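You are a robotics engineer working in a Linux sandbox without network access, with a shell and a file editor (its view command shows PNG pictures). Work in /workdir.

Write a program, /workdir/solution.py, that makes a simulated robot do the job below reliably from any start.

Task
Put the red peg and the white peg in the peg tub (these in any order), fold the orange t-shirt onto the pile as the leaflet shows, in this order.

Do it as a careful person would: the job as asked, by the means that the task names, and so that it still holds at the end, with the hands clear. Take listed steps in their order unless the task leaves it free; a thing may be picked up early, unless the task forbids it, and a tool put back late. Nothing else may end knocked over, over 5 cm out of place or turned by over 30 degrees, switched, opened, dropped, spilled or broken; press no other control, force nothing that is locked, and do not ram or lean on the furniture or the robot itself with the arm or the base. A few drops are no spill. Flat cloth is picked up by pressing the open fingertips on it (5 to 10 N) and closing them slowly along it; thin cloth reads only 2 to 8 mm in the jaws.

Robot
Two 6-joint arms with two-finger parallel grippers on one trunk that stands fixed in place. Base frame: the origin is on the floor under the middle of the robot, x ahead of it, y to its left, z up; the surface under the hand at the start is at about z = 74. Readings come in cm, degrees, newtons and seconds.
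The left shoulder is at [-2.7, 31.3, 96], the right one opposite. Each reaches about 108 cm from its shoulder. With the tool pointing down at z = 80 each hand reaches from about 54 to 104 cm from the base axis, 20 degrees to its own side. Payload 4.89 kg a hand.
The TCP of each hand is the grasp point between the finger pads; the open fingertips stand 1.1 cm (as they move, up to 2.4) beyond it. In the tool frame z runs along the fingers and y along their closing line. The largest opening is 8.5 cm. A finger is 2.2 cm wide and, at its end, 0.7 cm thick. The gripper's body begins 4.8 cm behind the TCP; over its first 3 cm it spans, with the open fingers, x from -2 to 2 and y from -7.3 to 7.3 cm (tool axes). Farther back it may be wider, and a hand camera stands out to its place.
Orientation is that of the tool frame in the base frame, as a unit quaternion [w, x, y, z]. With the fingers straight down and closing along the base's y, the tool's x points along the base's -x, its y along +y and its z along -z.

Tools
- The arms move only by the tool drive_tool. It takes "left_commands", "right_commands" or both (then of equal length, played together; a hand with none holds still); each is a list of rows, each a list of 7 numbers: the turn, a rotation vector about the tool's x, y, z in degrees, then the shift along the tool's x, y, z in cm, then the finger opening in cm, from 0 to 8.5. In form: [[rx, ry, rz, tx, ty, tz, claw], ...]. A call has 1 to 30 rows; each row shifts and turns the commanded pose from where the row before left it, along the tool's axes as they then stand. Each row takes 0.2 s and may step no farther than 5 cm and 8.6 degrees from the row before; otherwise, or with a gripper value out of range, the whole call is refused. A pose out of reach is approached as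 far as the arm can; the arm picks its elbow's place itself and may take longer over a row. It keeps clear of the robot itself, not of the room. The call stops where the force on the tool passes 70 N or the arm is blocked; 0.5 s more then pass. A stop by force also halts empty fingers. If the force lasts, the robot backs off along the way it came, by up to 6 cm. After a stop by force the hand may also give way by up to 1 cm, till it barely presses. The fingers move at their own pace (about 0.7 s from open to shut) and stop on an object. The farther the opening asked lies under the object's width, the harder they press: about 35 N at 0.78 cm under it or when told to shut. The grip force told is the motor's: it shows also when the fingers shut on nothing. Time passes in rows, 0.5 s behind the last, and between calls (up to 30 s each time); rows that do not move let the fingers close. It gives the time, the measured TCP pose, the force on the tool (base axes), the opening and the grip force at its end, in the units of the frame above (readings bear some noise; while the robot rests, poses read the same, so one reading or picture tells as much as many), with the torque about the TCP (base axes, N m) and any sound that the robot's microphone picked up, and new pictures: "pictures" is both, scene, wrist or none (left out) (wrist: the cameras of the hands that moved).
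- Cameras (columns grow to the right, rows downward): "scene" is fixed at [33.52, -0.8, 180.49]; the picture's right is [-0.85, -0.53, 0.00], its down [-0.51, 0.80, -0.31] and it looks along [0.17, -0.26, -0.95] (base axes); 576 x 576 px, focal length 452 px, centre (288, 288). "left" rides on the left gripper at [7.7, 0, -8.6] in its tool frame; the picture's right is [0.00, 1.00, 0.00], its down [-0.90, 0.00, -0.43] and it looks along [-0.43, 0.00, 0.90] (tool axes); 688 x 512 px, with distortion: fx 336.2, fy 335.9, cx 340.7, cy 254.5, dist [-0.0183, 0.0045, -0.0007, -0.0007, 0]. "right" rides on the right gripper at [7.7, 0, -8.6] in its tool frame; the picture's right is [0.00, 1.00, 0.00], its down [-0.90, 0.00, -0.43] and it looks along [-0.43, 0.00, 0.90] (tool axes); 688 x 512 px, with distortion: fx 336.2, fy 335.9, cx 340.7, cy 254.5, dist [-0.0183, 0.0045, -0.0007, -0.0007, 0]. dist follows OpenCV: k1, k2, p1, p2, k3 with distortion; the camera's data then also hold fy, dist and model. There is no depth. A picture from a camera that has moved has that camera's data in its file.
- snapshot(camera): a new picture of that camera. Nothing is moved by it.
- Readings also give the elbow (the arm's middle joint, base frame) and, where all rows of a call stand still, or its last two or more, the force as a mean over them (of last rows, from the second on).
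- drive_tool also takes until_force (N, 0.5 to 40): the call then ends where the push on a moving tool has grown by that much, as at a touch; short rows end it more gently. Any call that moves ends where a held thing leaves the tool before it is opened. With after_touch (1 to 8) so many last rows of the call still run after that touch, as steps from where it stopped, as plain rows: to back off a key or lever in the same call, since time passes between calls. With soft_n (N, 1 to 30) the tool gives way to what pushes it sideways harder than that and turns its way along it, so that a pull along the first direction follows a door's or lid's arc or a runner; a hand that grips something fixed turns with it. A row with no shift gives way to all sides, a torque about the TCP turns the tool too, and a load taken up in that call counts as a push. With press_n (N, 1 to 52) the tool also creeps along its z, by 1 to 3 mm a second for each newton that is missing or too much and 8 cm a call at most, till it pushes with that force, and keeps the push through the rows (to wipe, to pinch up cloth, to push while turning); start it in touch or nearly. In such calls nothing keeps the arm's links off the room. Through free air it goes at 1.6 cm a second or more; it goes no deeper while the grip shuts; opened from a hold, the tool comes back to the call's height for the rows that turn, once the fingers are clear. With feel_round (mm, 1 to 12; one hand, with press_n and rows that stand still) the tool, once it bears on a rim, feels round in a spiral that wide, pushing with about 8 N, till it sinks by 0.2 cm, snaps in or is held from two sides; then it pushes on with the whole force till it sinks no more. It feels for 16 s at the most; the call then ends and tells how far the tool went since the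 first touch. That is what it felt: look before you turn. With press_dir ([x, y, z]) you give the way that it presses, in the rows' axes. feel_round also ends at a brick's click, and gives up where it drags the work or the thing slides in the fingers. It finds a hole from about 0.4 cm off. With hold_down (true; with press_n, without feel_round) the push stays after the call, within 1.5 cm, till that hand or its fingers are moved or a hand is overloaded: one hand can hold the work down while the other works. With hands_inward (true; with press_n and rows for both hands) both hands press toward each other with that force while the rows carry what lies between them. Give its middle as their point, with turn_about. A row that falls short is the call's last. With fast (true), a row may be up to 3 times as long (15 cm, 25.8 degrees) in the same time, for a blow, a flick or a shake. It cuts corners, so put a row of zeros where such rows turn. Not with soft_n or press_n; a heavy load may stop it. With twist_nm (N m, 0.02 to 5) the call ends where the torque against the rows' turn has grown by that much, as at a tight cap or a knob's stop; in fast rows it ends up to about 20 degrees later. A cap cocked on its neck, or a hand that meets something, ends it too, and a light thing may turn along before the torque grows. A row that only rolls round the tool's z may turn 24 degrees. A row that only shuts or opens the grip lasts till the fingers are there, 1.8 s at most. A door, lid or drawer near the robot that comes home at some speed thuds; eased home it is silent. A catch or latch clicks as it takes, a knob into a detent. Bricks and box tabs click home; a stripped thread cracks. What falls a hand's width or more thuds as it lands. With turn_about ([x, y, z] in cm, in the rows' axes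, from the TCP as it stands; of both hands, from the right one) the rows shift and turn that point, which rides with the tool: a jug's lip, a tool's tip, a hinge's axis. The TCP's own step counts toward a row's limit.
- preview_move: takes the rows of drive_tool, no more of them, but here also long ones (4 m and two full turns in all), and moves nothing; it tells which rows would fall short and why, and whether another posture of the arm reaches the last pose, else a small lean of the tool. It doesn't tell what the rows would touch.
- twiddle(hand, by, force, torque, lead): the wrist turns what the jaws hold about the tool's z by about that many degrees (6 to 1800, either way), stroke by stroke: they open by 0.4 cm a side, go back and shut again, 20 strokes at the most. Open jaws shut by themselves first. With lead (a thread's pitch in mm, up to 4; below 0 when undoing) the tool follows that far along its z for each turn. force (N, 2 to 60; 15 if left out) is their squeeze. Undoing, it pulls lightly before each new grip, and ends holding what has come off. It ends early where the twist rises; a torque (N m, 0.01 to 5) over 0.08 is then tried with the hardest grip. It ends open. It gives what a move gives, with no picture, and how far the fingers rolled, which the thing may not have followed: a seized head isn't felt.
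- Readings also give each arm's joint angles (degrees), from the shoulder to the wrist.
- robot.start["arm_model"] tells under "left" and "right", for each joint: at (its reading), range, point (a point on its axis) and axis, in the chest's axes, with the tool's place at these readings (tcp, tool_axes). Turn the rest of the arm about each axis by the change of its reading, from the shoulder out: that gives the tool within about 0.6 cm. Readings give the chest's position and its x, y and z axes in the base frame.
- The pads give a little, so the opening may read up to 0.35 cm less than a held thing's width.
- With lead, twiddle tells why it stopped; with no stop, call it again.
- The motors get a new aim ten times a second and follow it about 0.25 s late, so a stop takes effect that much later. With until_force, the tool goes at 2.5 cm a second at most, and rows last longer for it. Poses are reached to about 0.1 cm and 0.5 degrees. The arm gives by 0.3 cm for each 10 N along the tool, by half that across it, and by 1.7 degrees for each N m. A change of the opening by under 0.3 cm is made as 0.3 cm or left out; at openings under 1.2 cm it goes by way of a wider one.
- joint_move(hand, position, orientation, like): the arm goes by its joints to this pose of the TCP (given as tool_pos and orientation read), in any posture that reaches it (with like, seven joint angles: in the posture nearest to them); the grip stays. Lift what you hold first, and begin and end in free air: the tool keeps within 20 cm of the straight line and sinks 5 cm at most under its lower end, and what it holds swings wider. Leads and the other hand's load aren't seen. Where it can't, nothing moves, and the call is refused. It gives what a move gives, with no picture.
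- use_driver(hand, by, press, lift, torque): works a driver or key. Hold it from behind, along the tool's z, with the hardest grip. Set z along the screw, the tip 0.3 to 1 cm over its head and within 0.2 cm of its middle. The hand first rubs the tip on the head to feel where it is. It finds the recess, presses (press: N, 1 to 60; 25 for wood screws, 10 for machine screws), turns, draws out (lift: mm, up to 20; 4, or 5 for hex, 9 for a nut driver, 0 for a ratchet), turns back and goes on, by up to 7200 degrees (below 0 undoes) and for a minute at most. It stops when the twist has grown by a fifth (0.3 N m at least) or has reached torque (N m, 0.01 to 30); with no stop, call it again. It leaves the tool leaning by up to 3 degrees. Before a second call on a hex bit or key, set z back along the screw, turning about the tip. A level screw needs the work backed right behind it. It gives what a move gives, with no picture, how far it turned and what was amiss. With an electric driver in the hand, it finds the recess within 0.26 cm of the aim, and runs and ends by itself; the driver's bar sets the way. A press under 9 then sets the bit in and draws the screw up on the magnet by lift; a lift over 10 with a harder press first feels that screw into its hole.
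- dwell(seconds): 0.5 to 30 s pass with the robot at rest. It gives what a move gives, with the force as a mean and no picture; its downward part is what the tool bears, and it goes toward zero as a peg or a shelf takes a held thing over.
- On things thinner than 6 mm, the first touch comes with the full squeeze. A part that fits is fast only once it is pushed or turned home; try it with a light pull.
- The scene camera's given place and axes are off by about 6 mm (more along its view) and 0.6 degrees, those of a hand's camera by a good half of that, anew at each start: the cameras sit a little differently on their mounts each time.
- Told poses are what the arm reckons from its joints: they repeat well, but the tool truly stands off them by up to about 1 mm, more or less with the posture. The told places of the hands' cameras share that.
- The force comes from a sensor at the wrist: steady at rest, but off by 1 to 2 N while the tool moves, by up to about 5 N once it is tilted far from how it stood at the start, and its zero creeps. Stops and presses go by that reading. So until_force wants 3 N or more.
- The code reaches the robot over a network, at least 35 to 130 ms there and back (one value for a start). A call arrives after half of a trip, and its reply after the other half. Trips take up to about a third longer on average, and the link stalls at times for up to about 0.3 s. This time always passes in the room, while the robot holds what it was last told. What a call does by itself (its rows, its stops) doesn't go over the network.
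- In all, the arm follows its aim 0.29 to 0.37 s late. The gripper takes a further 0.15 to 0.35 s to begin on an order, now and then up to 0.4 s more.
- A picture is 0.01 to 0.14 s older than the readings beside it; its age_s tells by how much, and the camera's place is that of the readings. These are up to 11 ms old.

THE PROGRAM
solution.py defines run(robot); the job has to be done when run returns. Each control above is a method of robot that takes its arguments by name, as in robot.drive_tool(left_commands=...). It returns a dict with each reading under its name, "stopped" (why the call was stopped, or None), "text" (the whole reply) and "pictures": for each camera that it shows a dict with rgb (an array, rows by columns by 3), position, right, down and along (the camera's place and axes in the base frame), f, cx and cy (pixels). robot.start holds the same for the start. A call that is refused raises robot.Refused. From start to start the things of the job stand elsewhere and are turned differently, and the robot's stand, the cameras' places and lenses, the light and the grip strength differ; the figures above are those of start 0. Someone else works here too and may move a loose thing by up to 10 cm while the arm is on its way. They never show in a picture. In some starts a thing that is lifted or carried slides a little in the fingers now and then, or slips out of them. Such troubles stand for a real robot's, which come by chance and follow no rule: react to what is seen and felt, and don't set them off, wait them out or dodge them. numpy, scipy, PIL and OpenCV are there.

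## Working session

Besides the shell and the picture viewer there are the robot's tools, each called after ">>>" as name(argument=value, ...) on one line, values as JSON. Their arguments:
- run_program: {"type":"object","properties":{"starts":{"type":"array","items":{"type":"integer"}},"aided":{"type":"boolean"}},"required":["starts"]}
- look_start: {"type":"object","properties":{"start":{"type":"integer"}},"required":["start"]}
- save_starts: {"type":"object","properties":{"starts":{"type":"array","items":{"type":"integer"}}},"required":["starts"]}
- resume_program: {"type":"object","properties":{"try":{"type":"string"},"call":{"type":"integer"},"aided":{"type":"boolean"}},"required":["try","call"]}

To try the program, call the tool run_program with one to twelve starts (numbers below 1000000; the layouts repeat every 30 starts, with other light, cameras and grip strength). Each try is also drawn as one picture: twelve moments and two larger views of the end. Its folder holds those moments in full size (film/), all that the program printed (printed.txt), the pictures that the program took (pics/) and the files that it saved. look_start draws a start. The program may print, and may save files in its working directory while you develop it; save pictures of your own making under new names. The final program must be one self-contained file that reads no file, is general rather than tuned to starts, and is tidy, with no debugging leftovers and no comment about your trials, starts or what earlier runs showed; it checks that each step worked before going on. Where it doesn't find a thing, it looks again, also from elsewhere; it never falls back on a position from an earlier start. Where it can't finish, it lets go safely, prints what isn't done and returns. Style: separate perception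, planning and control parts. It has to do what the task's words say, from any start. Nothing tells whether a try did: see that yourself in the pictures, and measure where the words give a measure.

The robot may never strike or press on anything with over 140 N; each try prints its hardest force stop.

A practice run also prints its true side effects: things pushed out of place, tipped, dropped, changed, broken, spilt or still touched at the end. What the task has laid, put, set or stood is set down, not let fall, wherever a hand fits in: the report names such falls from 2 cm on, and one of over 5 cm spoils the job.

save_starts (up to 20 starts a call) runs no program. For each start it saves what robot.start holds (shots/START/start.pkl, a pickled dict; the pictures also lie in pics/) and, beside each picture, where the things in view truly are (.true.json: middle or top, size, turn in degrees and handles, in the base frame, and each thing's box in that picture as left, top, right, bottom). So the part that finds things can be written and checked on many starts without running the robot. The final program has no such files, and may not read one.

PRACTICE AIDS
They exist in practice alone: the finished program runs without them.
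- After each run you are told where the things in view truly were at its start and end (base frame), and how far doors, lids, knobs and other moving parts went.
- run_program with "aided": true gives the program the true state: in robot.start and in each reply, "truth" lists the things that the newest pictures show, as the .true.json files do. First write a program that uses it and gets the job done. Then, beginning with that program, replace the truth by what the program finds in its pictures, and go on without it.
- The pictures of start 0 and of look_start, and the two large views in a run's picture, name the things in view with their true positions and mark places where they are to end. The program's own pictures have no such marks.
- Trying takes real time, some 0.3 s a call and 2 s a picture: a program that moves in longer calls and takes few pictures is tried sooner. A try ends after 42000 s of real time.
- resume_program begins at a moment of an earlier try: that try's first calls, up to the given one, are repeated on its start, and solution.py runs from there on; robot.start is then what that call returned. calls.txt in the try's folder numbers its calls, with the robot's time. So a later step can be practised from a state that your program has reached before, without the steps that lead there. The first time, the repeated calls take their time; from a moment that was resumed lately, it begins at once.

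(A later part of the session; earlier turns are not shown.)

View /tmp/a.png

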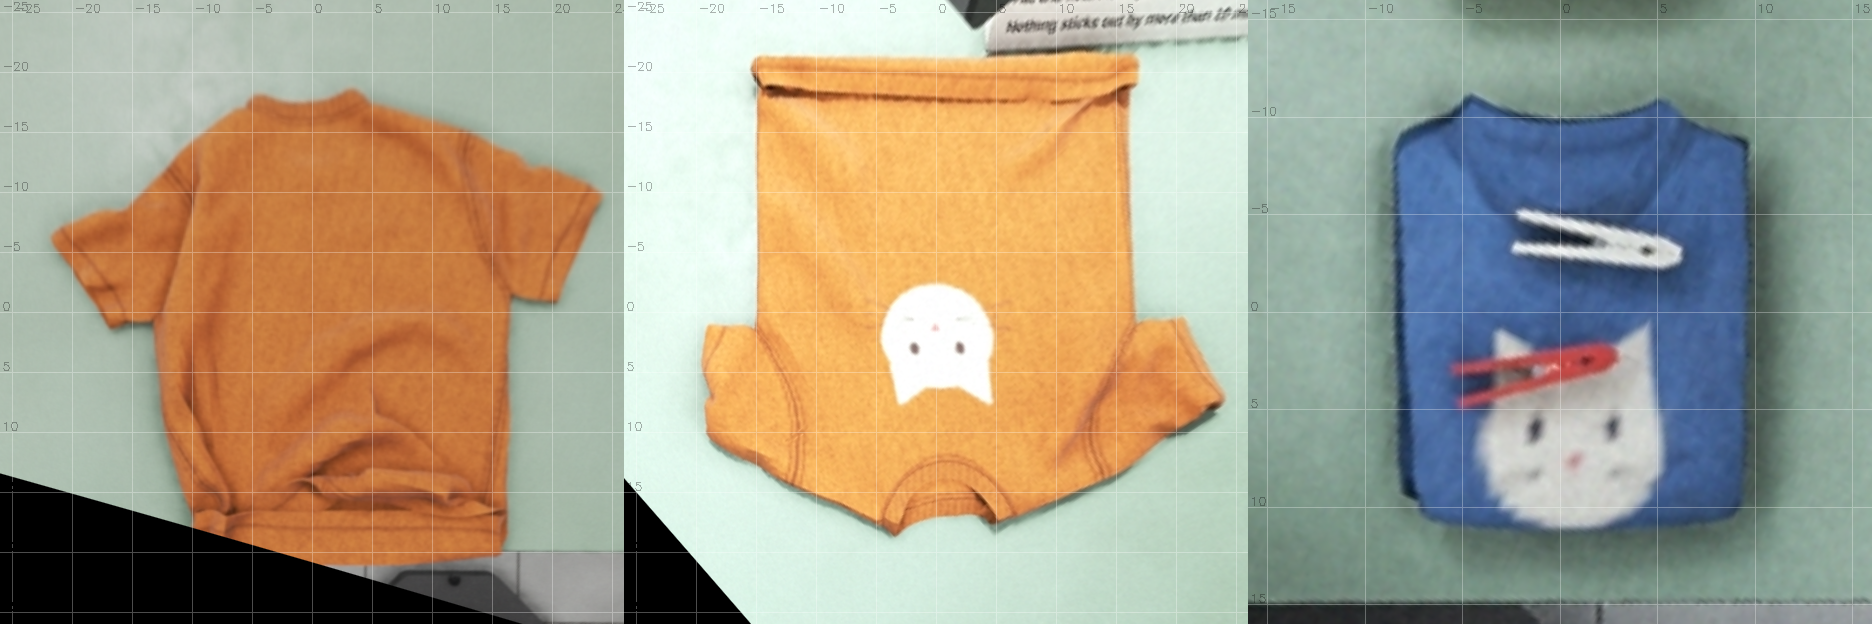

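```bash
cd /workdir; ls; ls dev runs; cat dev/base.py
```

```text
dev
pics
runs
shots
solution.py
start0
dev:
base.py
e1.py
e2.py
e3.py
layouts.pkl
layouts.py
mk.sh
mock0.py
ortho.py
sheet.py

runs:
003_start4
004_start22
004_start28
004_start4
004_start6
005_start0
005_start14
005_start16
005_start17
005_start19
005_start20
005_start22
005_start24
005_start28
005_start4
005_start6
005_start8
import time, pickle
import numpy as np, cv2
from scipy.spatial.transform import Rotation as Rot
HANDS=('left','right')
def unit(v):
    v=np.asarray(v,float); return v/np.linalg.norm(v)
def frame(z,y):
    z=unit(z); y=np.asarray(y,float); y=unit(y-z*(y@z)); return np.stack([np.cross(y,z),y,z],1)
def down(yaw=0,tilt=0):
    "yaw: heading of the tool's -x; tilt: fingers lean that way"
    a,t=np.radians([yaw,tilt]); h=np.array([np.cos(a),np.sin(a),0])
    return frame(h*np.sin(t)+np.array([0,0,-np.cos(t)]),[-h[1],h[0],0])
def q2R(q): return Rot.from_quat([q[1],q[2],q[3],q[0]]).as_matrix()
class Bot:
    def __init__(s,robot):
        s.r=robot; s.last=robot.start; s.claw={h:min(8.5,robot.start[h+'_width']) for h in HANDS}; s.t0=time.time()
    def pose(s,h): return np.array(s.last[h+'_tool_pos'],float),q2R(s.last[h+'_orientation'])
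    def rows(s,h,poses):
        p,R=s.pose(h); out=[]
        for q,Q,c in poses:
            out.append([*map(float,Rot.from_matrix(R.T@Q).as_rotvec(degrees=True)),*map(float,R.T@(q-p)),float(c)]); p,R=q,Q
        return out
    def go(s,step=4.,turn=8.,hold=0,label='',**kw):
        "left=[(p,R,claw),...] waypoints, equal count"
        ways={h:kw.pop(h) for h in HANDS if h in kw}
        ways={h:(w if isinstance(w,list) else [w]) for h,w in ways.items()}
        cur={h:(*s.pose(h),s.claw[h]) for h in ways}; dense={h:[] for h in ways}
        for k in range(len(next(iter(ways.values())))):
            n=1;nxt={}
            for h in ways:
                w=tuple(ways[h][k])+(None,)*3
                nxt[h]=tuple(cur[h][i] if w[i] is None else (np.array(w[i],float) if i<2 else w[i]) for i in range(3))
                n=max(n,int(np.ceil(np.linalg.norm(nxt[h][0]-cur[h][0])/step-1e-6)),int(np.ceil(np.degrees(Rot.from_matrix(cur[h][1].T@nxt[h][1]).magnitude())/turn-1e-6)))
            for h in ways:
                rv=Rot.from_matrix(cur[h][1].T@nxt[h][1]).as_rotvec()
                for i in range(1,n+1):
                    f=i/n; dense[h].append((cur[h][0]+(nxt[h][0]-cur[h][0])*f,cur[h][1]@Rot.from_rotvec(rv*f).as_matrix(),cur[h][2]+(nxt[h][2]-cur[h][2])*f))
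            cur=nxt
        for h in ways: dense[h]+=[dense[h][-1]]*hold
        rows={h:s.rows(h,dense[h]) for h in ways}; N=len(next(iter(rows.values())))
        pics=kw.pop('pictures',None)
        for i in range(0,N,30):
            k=dict(kw)
            if pics and i+30>=N: k['pictures']=pics
            s.last=s.r.drive_tool(**{h+'_commands':rows[h][i:i+30] for h in ways},**k)
            for h in ways: s.claw[h]=rows[h][i:i+30][-1][6]
            if s.last['stopped']: break
        print(f"[{label}] t={s.last['time']:.1f} real={time.time()-s.t0:.0f} stop={s.last['stopped']}",*[f"{h[0]}:{s.last[h+'_tool_pos']} err={np.linalg.norm(s.pose(h)[0]-cur[h][0]):.2f} w={s.last[h+'_width']} F={s.last[h+'_wrist_force']}" for h in ways])
        return s.last
    def snap(s,cam,name=None):
        r=s.r.snapshot(camera=cam); p=r['pictures'][cam]
        if name: pickle.dump(dict(p,truth=r.get('truth'),poses={h:s.pose(h) for h in HANDS}),open(name+'.pkl','wb'))
        for o in r.get('truth') or []:
            if o['name'].startswith('orange'): print('   truth',{k:v for k,v in o.items() if k not in('name','box')})
        return p
BASE={'left':np.array([6.,42,96]),'right':np.array([6.,-42,96])}
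UP=np.array([0,0,1.]); TIP=2.4; TZ=74.0
LOG=open('log.txt','w')
def print(*a):
    LOG.write(' '.join(str(x) for x in a)+'\n'); LOG.flush()
def hd(v): return float(np.degrees(np.arctan2(v[1],v[0])))
def dirv(a): return np.array([np.cos(np.radians(a)),np.sin(np.radians(a))])
def wrap(a): return (a+180)%360-180
def stretch(h,p,R):
    s=1 if h=='left' else -1
    W=p-24.2*R[:,2]-BASE[h]; d=np.hypot(W[0],W[1]); phi=np.arctan2(W[1],W[0])+s*np.arcsin(min(1,13.3/d))
    n=np.array([-np.sin(phi),np.cos(phi),0]); u=unit(np.cross(R[:,2],n))
    w1=W+s*13.3*n-10*u
    return np.linalg.norm(w1)
def tip_pose(h,tip,yaw,lean=0.):
    "tool pose with its fingertips at tip; leans outward as far as the reach asks"
    tip=np.array(tip,float); r=unit(np.append(tip[:2]-BASE[h][:2],0))
    for t in np.arange(lean,70,1.):
        R=Rot.from_rotvec(np.radians(t)*np.cross(r,UP)).as_matrix()@down(yaw)
        p=tip-TIP*R[:,2]+UP*1.1*np.sin(np.radians(t))
        if stretch(h,p,R)<79.5+1.5*min(1,t/35): break
    return p,R
def radial(h,p): return hd(np.array(p[:2])-BASE[h][:2])
def near_yaw(yaw,ref): return ref+(yaw-ref+90)%180-90
def shirt(r):
    T=[o for o in r.get('truth') or [] if o['name'].startswith('orange')]
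    return T[0] if T else None
class Exp(Bot):
    def setup(s,LAY):
        T=shirt(s.r.start); s.lay=min(LAY,key=lambda k:np.linalg.norm(np.array(T['centre'][:2])-LAY[k][3])); s.th,s.a0,s.b0=LAY[s.lay][:3]
        s.u=dirv(s.th); s.v=dirv(s.th+90); s.yaw={h:0. for h in HANDS}; s.lean=0; s.T=T
    def P(s,a,b): return s.u*(a+s.a0)+s.v*(b+s.b0)
    def tip(s,h):
        p,R=s.pose(h); return p+TIP*R[:,2]
    def path(s,**kw):
        "left=[(xy,height,yaw,claw)]"
        for h in HANDS:
            if h in kw:
                out=[]
                for w in kw[h]:
                    w=tuple(w)+(None,None)
                    if w[2] is not None: s.yaw[h]=w[2]
                    out.append((*tip_pose(h,[*w[0],TZ+w[1]],s.yaw[h],s.lean),w[3]))
                kw[h]=out
        kw.setdefault('step',4.9); kw.setdefault('turn',8.5)
        return s.go(**kw)
    def pinch(s,w=3.,n=7,closing=(1.5,0),hover=14,z=.8,**pts):
        s.path(**{h:[(p,hover,y,w)] for h,(p,y) in pts.items()},label='hover')
        s.path(**{h:[(p,z,y,w)] for h,(p,y) in pts.items()},label='down',pictures='wrist')
        s.go(**{h:[(None,None,w)]*2+[(None,None,c) for c in closing] for h in pts},hold=1,press_n=n,label='pinch',pictures='wrist')
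    def release(s,hands=HANDS,w=3.):
        s.path(**{h:[(s.tip(h)[:2],s.tip(h)[2]-TZ,None,w),(s.tip(h)[:2],14)] for h in hands},label='release')
    def look(s,name,c=None,hands=HANDS):
        s.path(**{h:[(BASE[h][:2]+50*dirv(s.park[h]),36,s.park[h])] for h in hands},label='park')
        r=s.r.snapshot(camera='scene'); s.T=shirt(r) or s.T; s.snap('scene',name)
        if c is not None:
            h='left'; rad=radial(h,c); lean=s.lean; s.lean=0
            s.path(left=[(c-6*dirv(rad),38,rad,8.5)],label='view'); s.snap(h,name+'_w'); s.lean=lean
        return s.T
    park={'left':25,'right':-35}
```

```bash
cd /workdir; cat dev/e3.py; cat dev/mk.sh; cat dev/mock0.py; cat dev/sheet.py; cat dev/ortho.py; cat dev/layouts.py
```

```text
VAR={4:dict(hem='par',mode='flat'),6:dict(hem='perp',mode='flat'),14:dict(hem='par',mode='flat',shake=1),16:dict(hem='perp',mode='fling',reach=26),
     17:dict(hem='par',mode='fling',reach=40),19:dict(hem='par',mode='side',keep='right',sy='par'),22:dict(hem='perp',mode='side',keep='right',sy='perp'),
     24:dict(hem='par',mode='side',keep='left',sy='perp',inset=4.),28:dict(hem='par',mode='flat',lean=30),0:dict(hem='perp',mode='side',keep='left',sy='par',tipgrab=1),
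     20:dict(hem='perp',mode='flat',out=1),8:dict(hem='par',mode='swap')}
def heap_points(T):
    A,B=[np.array(T['own_corners'][i][:2]) for i in (2,3)]
    A0,B0=np.array([39.2,10.6]),np.array([49.8,-6.9])
    ang=hd(A-B)-hd(A0-B0); M=np.stack([dirv(ang),dirv(ang+90)],1)
    return A+M@([38.3,7.3]-A0),A+M@([47.8,-6.6]-A0),ang
def run(robot):
    b=Exp(robot); b.setup(LAY); V=VAR[b.lay]; print(b.lay,V); P=b.P
    GA,GB,ang=heap_points(b.T)
    m=float(np.clip(-b.b0,27,45))
    pair=lambda pts,hw,yl=None,yr=None:dict(left=[(P(a,m+hw),z,yl) for a,z in pts],right=[(P(a,m-hw),z,yr) for a,z in pts])
    if V['mode']=='swap':
        b.path(right=[(BASE['right'][:2]+50*dirv(-35),36,-35)]); b.pinch(w=4,hover=22,left=(GB,near_yaw(85+ang,-60)))
        b.path(left=[(GB,25),(P(22,3),52),(P(22,6),42),(P(22,46),4)],label='drag'); T=b.look('drag',hands=['right'])
        A=np.array(T['own_corners'][2][:2]); d=unit(b.tip('left')[:2]-A); b.pinch(w=4,right=(A+2*d,hd(d)))
        b.path(**pair([(22,20),(38,38)],18.7),label='lift')
    else:
        b.path(left=[(GA+[0,5],26,-48+ang,4)],right=[(GB-[0,8],26,85+ang,4)])
        b.pinch(w=4,hover=18,left=(GA,-48+ang),right=(GB,85+ang))
        b.path(left=[(GA+[0,2],14),(P(30,m+18.7),40,-90)],right=[(GB-[0,2],14),(P(30,m-18.7),40,90)],label='lift')
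    b.snap('scene')
    if V.get('out'): b.path(**pair([(10,34),(12,25),(35,3),(42,1.2)],18.7),step=4,label='lay')
    else: b.path(**pair([(42,34),(40,25),(17,3),(10,1.2)],18.7),step=4,label='lay')
    b.release(); T=b.look('s1',P(22,m))
    H=sorted([np.array(c[:2]) for c in T['own_corners'][:2]],key=lambda p:-p[1]); e=unit(H[0]-H[1]); n=np.array([-e[1],e[0]])
    if n@(np.array(T['centre'][:2])-H[0])<0: n=-n
    par=V['hem']=='par'; i1,i2=(2.3,1.5) if par else (1.5,2.3); y0=hd(e)-90
    b.lean=V.get('lean',0); g={'left':H[0]-e*i1+n*i2,'right':H[1]+e*i1+n*i2}
    yl,yr=(0,0) if par else (-90,90)
    if b.lean: yl,yr=radial('left',g['left'])-y0,radial('right',g['right'])-y0
    b.pinch(left=(g['left'],y0+yl),right=(g['right'],y0+yr))
    hw=(29.5-2*i1-(2.2 if par else 0))/2
    b.path(left=[(g['left']+n*8-e*.5,14),(P(30,m+hw),50,yl)],right=[(g['right']+n*8+e*.5,14),(P(30,m-hw),50,yr)],label='lift',pictures='both'); b.snap('scene')
    if V.get('shake'): b.path(**pair([(30,60),(30,48),(30,60),(30,48)],hw),step=14.9,fast=True,label='shake'); b.snap('scene')
    if V['mode']=='fling':
        r=V['reach']
        b.path(**pair([(r-30,46)],hw),hold=3,label='back')
        b.path(**pair([(r-15,46),(r,46),(r-4,33),(r-12,21),(r-20,10),(r-24,3)],hw),step=14.9,turn=25,fast=True,label='fling'); b.snap('scene','flung')
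        b.path(**pair([(3,1.2)],hw),label='drag')
    elif V.get('out'): b.path(**pair([(4,47),(6,39),(42,3),(50,1.2)],hw),step=4,label='lay')
    else: b.path(**pair([(48,47),(46,39),(10,3),(3,1.2)],hw),step=4,label='lay')
    b.release(); T=b.look('s2',P(24,m))
    if V['mode']!='side': return
    H=sorted([np.array(c[:2]) for c in T['own_corners'][:2]],key=lambda p:-p[1]); e=unit(H[0]-H[1]); N=np.array(T['neck'][:2]); mid=(H[0]+H[1])/2
    n=unit(N-mid); L=np.linalg.norm(N-mid); print('L',L)
    k=V['keep']; o='left' if k=='right' else 'right'; sg=1 if k=='left' else -1; hc=H[0] if k=='left' else H[1]
    k,o=o,k
    ins=V.get('inset',2.3)
    ph=hc-sg*e*ins+n*2; ps=mid+sg*e*(14.7-ins)+n*(L-3.5)
    if V.get('tipgrab'):
        c=max([np.array(c[:2]) for c in T['own_corners'][2:]],key=lambda p:sg*p[1]); ps=c+2.3*unit(ps-n*4-c)
    k,o=o,k
    rot=90 if k=='left' else -90
    y={'left':0,'right':0} if V['sy']=='par' else {'left':-90,'right':90}
    b.pinch(**{k:(ph,y[k]+rot),o:(ps,y[o]+rot)})
    hw=(np.linalg.norm(ph-ps)-(2.2 if V['sy']=='par' else 0))/2; c=(ph+ps)/2-sg*e*8; d=n*(1 if o=='left' else -1)
    W={'left':[],'right':[]}
    for cc,z,f in ((c,16,0),(c,34,.33),(P(30,m),46,.66),(P(36,m),46,1)):
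        dd=dirv(hd(d)+wrap(90-hd(d))*f)
        W['left'].append((cc+dd*hw,z,y['left']+rot*(1-f))); W['right'].append((cc-dd*hw,z,y['right']+rot*(1-f)))
    b.path(**W,label='lift',pictures='both'); b.snap('scene','hang3')
    b.path(**pair([(46,44),(44,35),(14,3),(8,1.2)],hw),step=4,label='lay'); b.release(); b.look('s3',P(24,m))
cd /workdir
python3 -c "
import pickle
L=pickle.load(open('dev/layouts.pkl','rb'))
print('LAY=',{k:(float(v['th']),round(float(v['a0']),1),round(float(v['b0']),1),v['T']['orange t-shirt']['centre'][:2]) for k,v in L.items()})" > /tmp/lay.py
cat dev/base.py /tmp/lay.py "$@" > solution.py
import sys,pickle,json,numpy as np,os
from scipy.spatial.transform import Rotation as Rot
class Mock:
    class Refused(Exception): pass
    def __init__(s,i,mod):
        s.start=pickle.load(open(f'/workdir/shots/{i}/start.pkl','rb')); s.start['truth']=json.load(open(f'/workdir/shots/{i}/pics/000_scene.true.json'))['things']
        s.st=dict(s.start); s.mod=mod; s.i=i
    def drive_tool(s,**k):
        s.st=dict(s.st); n=0
        for h in ('left','right'):
            if h+'_commands' in k:
                rows=k[h+'_commands']; n=len(rows); assert 1<=n<=30
                p=np.array(s.st[h+'_tool_pos']);R=s.mod['q2R'](s.st[h+'_orientation']); m=3 if k.get('fast') else 1; worst=0
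                for r in rows:
                    assert np.linalg.norm(r[:3])<=8.6*m and np.linalg.norm(r[3:6])<=5*m and 0<=r[6]<=8.5,r
                    p=p+R@r[3:6];R=R@Rot.from_rotvec(r[:3],degrees=True).as_matrix(); worst=max(worst,s.mod['stretch'](h,p,R))
                if worst>81.6: print('  layout',s.i,'REACH',h,round(worst,1),'t',round(s.st['time'],1))
                q=Rot.from_matrix(R).as_quat(); s.st[h+'_tool_pos']=p.round(2).tolist(); s.st[h+'_orientation']=[q[3],*q[:3]]; s.st[h+'_width']=r[6]
        s.st['time']+=n*.2+.6
        return s.st
    def snapshot(s,camera): return s.st
    def preview_move(s,**k): return s.st
os.makedirs('/tmp/mock',exist_ok=True); os.chdir('/tmp/mock')
for i in sys.argv[1:]:
    mod={}; exec(compile(open('/workdir/solution.py').read(),'solution.py','exec'),mod); m=Mock(int(i),mod); mod['run'](m); print(i,'ok',round(m.st['time']))
import sys;sys.path.insert(0,'/workdir/dev')
from ortho import *
import glob,os
# sheet.py run names(,) size_cm px cols [starts]
run,names,size,px,cols=sys.argv[1],sys.argv[2].split(','),float(sys.argv[3]),int(sys.argv[4]),int(sys.argv[5])
ds=sorted(glob.glob(f'/workdir/runs/{run}_start*'),key=lambda d:int(d.split('start')[-1].split('_')[0]))
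if len(sys.argv)>6: ds=[f'/workdir/runs/{run}_start{s}' for s in sys.argv[6].split(',')]
ims=[]
for d in ds:
    for n in names:
        f=f'{d}/{n}.pkl'
        if not os.path.exists(f): continue
        p=pickle.load(open(f,'rb')); T=[o for o in p.get('truth') or [] if o['name'].startswith('orange')]
        c=p['centre'] if 'centre' in p else (T[0]['centre'] if T else [50,0,74])
        if c[2]>90: im=cv2.resize(p['rgb'],(px,px))[...,::-1].copy()
        else: im=cv2.resize(ortho(p,c[0]-size/2,c[0]+size/2,c[1]-size/2,c[1]+size/2,size/px/1.5,z=max(74.3,c[2]-.5)),(px,px),interpolation=cv2.INTER_AREA)[...,::-1].copy()
        cv2.putText(im,d.split('start')[-1]+' '+n,(4,16),0,0.55,(200,0,0),2); ims.append(im)
while len(ims)%cols: ims.append(ims[0]*0)
cv2.imwrite('/tmp/a.png',np.vstack([np.hstack(ims[i:i+cols]) for i in range(0,len(ims),cols)]))
import cv2,numpy as np,json,pickle
def project(p,P):
    d=P-np.array(p['position'])
    x=d@np.array(p['right']);y=d@np.array(p['down']);z=d@np.array(p['along'])
    x=x/z;y=y/z
    if 'dist' in p:
        k1,k2,p1,p2,k3=p['dist'];r=x*x+y*y;g=1+k1*r+k2*r*r+k3*r**3
        x,y=x*g+2*p1*x*y+p2*(r+2*x*x),y*g+p1*(r+2*y*y)+2*p2*x*y
    return np.stack([x*p['f']+p['cx'],y*p.get('fy',p['f'])+p['cy']],-1)
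def ortho(p,x0,x1,y0,y1,res,z=74):
    xs=np.arange(x1,x0,-res);ys=np.arange(y1,y0,-res)
    X,Y=np.meshgrid(xs,ys,indexing='ij')
    uv=project(p,np.stack([X,Y,np.full_like(X,z)],-1)).astype(np.float32)
    return cv2.remap(p['rgb'],uv[...,0],uv[...,1],cv2.INTER_LINEAR)
import sys;sys.path.insert(0,'/workdir/dev')
from ortho import *
import glob
def things(i):
    T={}
    for j in (i,i+30):
      for f in glob.glob(f'/workdir/shots/{j}/pics/*.true.json'):
        for o in json.load(open(f))['things']:
            if 'centre' in o:
                n=o['name']
                if n.startswith('folded'): n='pile' if o['centre'][2]>76 else 'pile0'
                T[n]=o
    return T
if __name__=='__main__':
  out={}
  for i in range(30):
    s=pickle.load(open(f'/workdir/shots/{i}/start.pkl','rb')); T=things(i)
    o=ortho(s['pictures']['scene'],0,170,-110,110,0.25)
    hsv=cv2.cvtColor(cv2.GaussianBlur(o,(5,5),0),cv2.COLOR_RGB2HSV).astype(int); f=cv2.GaussianBlur(o,(5,5),0).astype(float)
    g=(f[...,1]-np.maximum(f[...,0],f[...,2]))/(f.sum(-1)+1)*3
    m=cv2.morphologyEx((g>0.05).astype(np.uint8),cv2.MORPH_OPEN,np.ones((7,7)))
    n,l,st,_=cv2.connectedComponentsWithStats(m); m=(l==1+np.argmax(st[1:,4]))
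    r,c=np.nonzero(m); P=np.stack([170-r*.25,110-c*.25],1)
    H=cv2.convexHull(P.astype(np.float32))[:,0]; pc=np.array(T['pile']['centre'][:2])
    best=None
    for th in np.arange(-70,20,.25):
        u=np.array([np.cos(np.radians(th)),np.sin(np.radians(th))]); v=np.array([-u[1],u[0]])
        a0=(H@u).min()
        if not 10<pc@u-a0<20: continue
        sc=((P@u-a0)<1.5).sum()
        if best is None or sc>best[0]: best=(sc,th,u,v,a0)
    _,th,u,v,a0=best; b0=pc@v+10
    F=lambda p:np.array([np.array(p[:2])@u-a0,np.array(p[:2])@v-b0]).round(0)
    out[i]=dict(th=th,u=u,v=v,a0=a0,b0=b0,T=T)
    print(i,th,'L',F([6,42]),'R',F([6,-42]),'pile',F(pc),T['pile']['yaw']+90-th,'heap',F(T['orange t-shirt']['centre']),'tub',F(T['peg tub']['centre']) if 'peg tub' in T else None,'leaf',F(T['leaflet']['centre']) if 'leaflet' in T else None,'b',int((P@v).min()-b0),int((P@v).max()-b0),'a',int((P@u).max()-a0))
  pickle.dump(out,open('/workdir/dev/layouts.pkl','wb'))
```

View /workdir/start0/pics/000_scene.png

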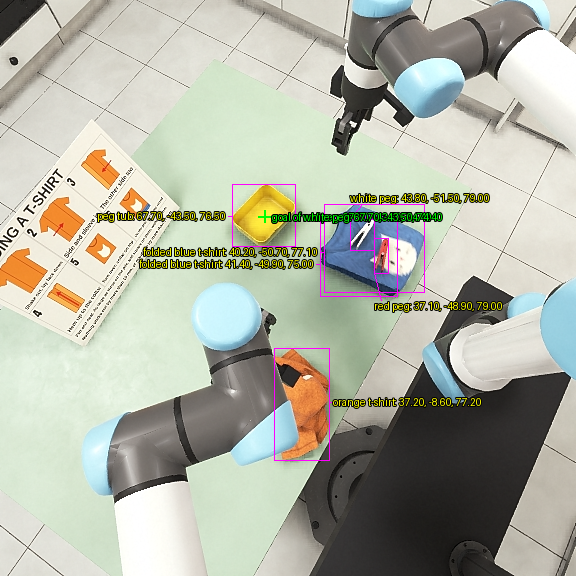

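```bash
cd /workdir; python3 dev/sheet.py 005 s1_w,s2_w 64 300 6; python3 dev/layouts.py; cat shots/0/pics/000_scene.true.json | head -c 3000
```

```text
0 0.5 L [-19.  83.] R [-20.  -1.] pile [ 15. -10.] 4.5 heap [12. 32.] tub [42. -3.] leaf None b -38 82 a 83
1 -44.75 L [-56. -14.] R [  3. -74.] pile [ 14. -10.] -0.25 heap [17. 30.] tub [42. -6.] leaf None b -42 79 a 84
2 -44.5 L [-62. -25.] R [ -3. -85.] pile [ 15. -10.] 5.5 heap [11. 17.] tub [41. -8.] leaf None b -45 79 a 86
3 -45.0 L [-61. -14.] R [ -1. -73.] pile [ 16. -10.] 8.0 heap [20. 30.] tub [41. -4.] leaf None b -41 82 a 85
4 -0.25 L [-27.  64.] R [-26. -20.] pile [ 15. -10.] 4.25 heap [12. 23.] tub [38. -9.] leaf [65. 27.] b -29 61 a 26
5 0.0 L [-44.  56.] R [-44. -28.] pile [ 16. -10.] 5.0 heap [18. 26.] tub None leaf None b -42 79 a 83
6 -0.25 L [-20.  64.] R [-20. -20.] pile [ 16. -10.] 1.25 heap [16. 28.] tub [42. -6.] leaf [64. 30.] b -37 81 a 84
7 -45.25 L [-61. -11.] R [ -1. -70.] pile [ 14. -10.] 1.25 heap [16. 24.] tub [ 40. -14.] leaf None b -45 76 a 83
8 0.25 L [-41.  51.] R [-41. -33.] pile [ 15. -10.] 3.75 heap [15. 23.] tub [ 40. -10.] leaf None b -42 37 a 83
9 -45.75 L [-57. -16.] R [  3. -75.] pile [ 14. -10.] 0.75 heap [18. 28.] tub [ 37. -11.] leaf None b -44 77 a 85
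10 0.25 L [-54.  50.] R [-54. -34.] pile [ 14. -10.] 2.75 heap [14. 29.] tub None leaf None b -38 84 a 83
11 -45.25 L [-56. -16.] R [  4. -75.] pile [ 15. -10.] 3.25 heap [17. 21.] tub [40. -8.] leaf None b -44 77 a 84
12 -0.5 L [-46.  45.] R [-46. -39.] pile [ 13. -10.] 5.5 heap [12. 31.] tub [39. -7.] leaf None b -42 28 a 45
13 0.5 L [-50.  69.] R [-50. -15.] pile [ 14. -10.] 4.5 heap [15. 27.] tub None leaf None b -43 77 a 83
14 0.0 L [-34.  44.] R [-34. -40.] pile [ 16. -10.] 6.0 heap [17. 21.] tub [42. -7.] leaf None b -45 76 a 83
15 0.0 L [-51.  47.] R [-51. -37.] pile [ 14. -10.] 9.0 heap [17. 25.] tub None leaf None b -44 78 a 85
16 0.5 L [-19.  52.] R [-20. -32.] pile [ 15. -10.] 0.5 heap [17. 34.] tub [38. -7.] leaf None b -42 79 a 85
17 0.25 L [-20.  34.] R [-20. -50.] pile [ 14. -10.] 2.75 heap [16. 30.] tub [39. -4.] leaf None b -39 66 a 83
18 -45.5 L [-61. -21.] R [ -1. -80.] pile [ 16. -10.] -5.5 heap [19. 26.] tub [38. -9.] leaf None b -50 77 a 85
19 0.25 L [-20.  48.] R [-20. -36.] pile [ 15. -10.] -0.25 heap [16. 21.] tub [39. -8.] leaf [71. 17.] b -45 54 a 83
20 0.25 L [-20.  97.] R [-21.  13.] pile [ 14. -10.] 7.75 heap [13. 21.] tub [ 41. -13.] leaf None b -45 75 a 84
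21 0.75 L [-49.  55.] R [-51. -29.] pile [ 14. -10.] 0.25 heap [14. 27.] tub None leaf None b -38 83 a 84
22 -0.5 L [-26.  73.] R [-25. -11.] pile [ 15. -10.] 3.5 heap [14. 28.] tub None leaf None b -44 70 a 84
23 -44.75 L [-51.  -9.] R [  9. -68.] pile [ 16. -10.] -1.25 heap [15. 37.] tub [40. -3.] leaf None b -40 39 a 83
24 -0.25 L [-18.  60.] R [-18. -24.] pile [ 17. -10.] 3.25 heap [17. 24.] tub [41. -7.] leaf [70. 23.] b -41 61 a 83
25 -44.75 L [-65. -15.] R [ -6. -74.] pile [ 16. -10.] 1.75 heap [18. 36.] tub [41. -6.] leaf None b -39 84 a 85
26 -0.25 L [-50.  60.] R [-50. -24.] pile [ 14. -10.] 1.25 heap [17. 29.] tub [36. -5.] leaf None b -44 74 a 85
27 -0.5 L [-45.  54.] R [-44. -30.] pile [ 16. -10.] -2.5 heap [18. 24.] tub [39. -8.] leaf None b -42 78 a 82
28 -0.75 L [-30.  54.] R [-29. -30.] pile [ 16. -10.] 8.75 heap [14. 25.] tub [41. -5.] leaf None b -38 70 a 85
29 -44.75 L [-57.  -8.] R [  2. -68.] pile [ 15. -10.] 3.75 heap [15. 33.] tub [41. -9.] leaf None b -43 58 a 85
{"time_s": 0.0, "things": [{"name": "red peg", "centre": [37.1, -48.9, 79.0], "size": [8.4, 2.1, 1.6], "yaw": -74.0, "tilt": 0, "foot_top_z": [78.2, 79.8], "box": [374, 238, 388, 273]}, {"name": "peg tub", "top": [67.7, -43.5, 74.4], "size": [12.2, 9.2], "yaw": -98.0}, {"name": "white peg", "centre": [43.8, -51.5, 79.0], "size": [8.4, 2.1, 1.6], "yaw": -94.0, "tilt": 0, "foot_top_z": [78.2, 79.8], "box": [350, 219, 374, 250]}, {"name": "orange t-shirt", "centre": [37.2, -8.6, 77.2], "corners": [[47.1, -14.0, 74.4], [32.8, 3.3, 74.8], [27.4, -3.8, 74.2], [43.9, -18.8, 74.3]], "top_z": 85.1, "own_corners": [[45.1, -8.5, 74.1], [37.8, -9.0, 74.1], [32.6, 1.4, 74.1], [42.4, -16.5, 74.1]], "lies_open": 0.2, "neck": [28.9, -6.0, 74.5], "box": [274, 348, 329, 460]}, {"name": "folded blue t-shirt",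 "centre": [40.2, -50.7, 77.1], "size": [18.9, 22.9, 2.1], "yaw": -85.0, "tilt": 0, "foot_top_z": [76.1, 78.2], "box": [324, 204, 424, 292]}, {"name": "folded blue t-shirt", "centre": [41.4, -49.9, 75.0], "size": [18.9, 22.9, 2.1], "yaw": -87.0, "tilt": 0, "foot_top_z": [73.8, 76.2], "box": [320, 217, 397, 296]}, {"name": "peg tub", "centre": [67.7, -43.5, 76.5], "size": [14.0, 11.0, 5.0], "yaw": -98.0, "tilt": 0, "foot_top_z": [74.0, 79.0], "box": [232, 184, 295, 246]}]}
```

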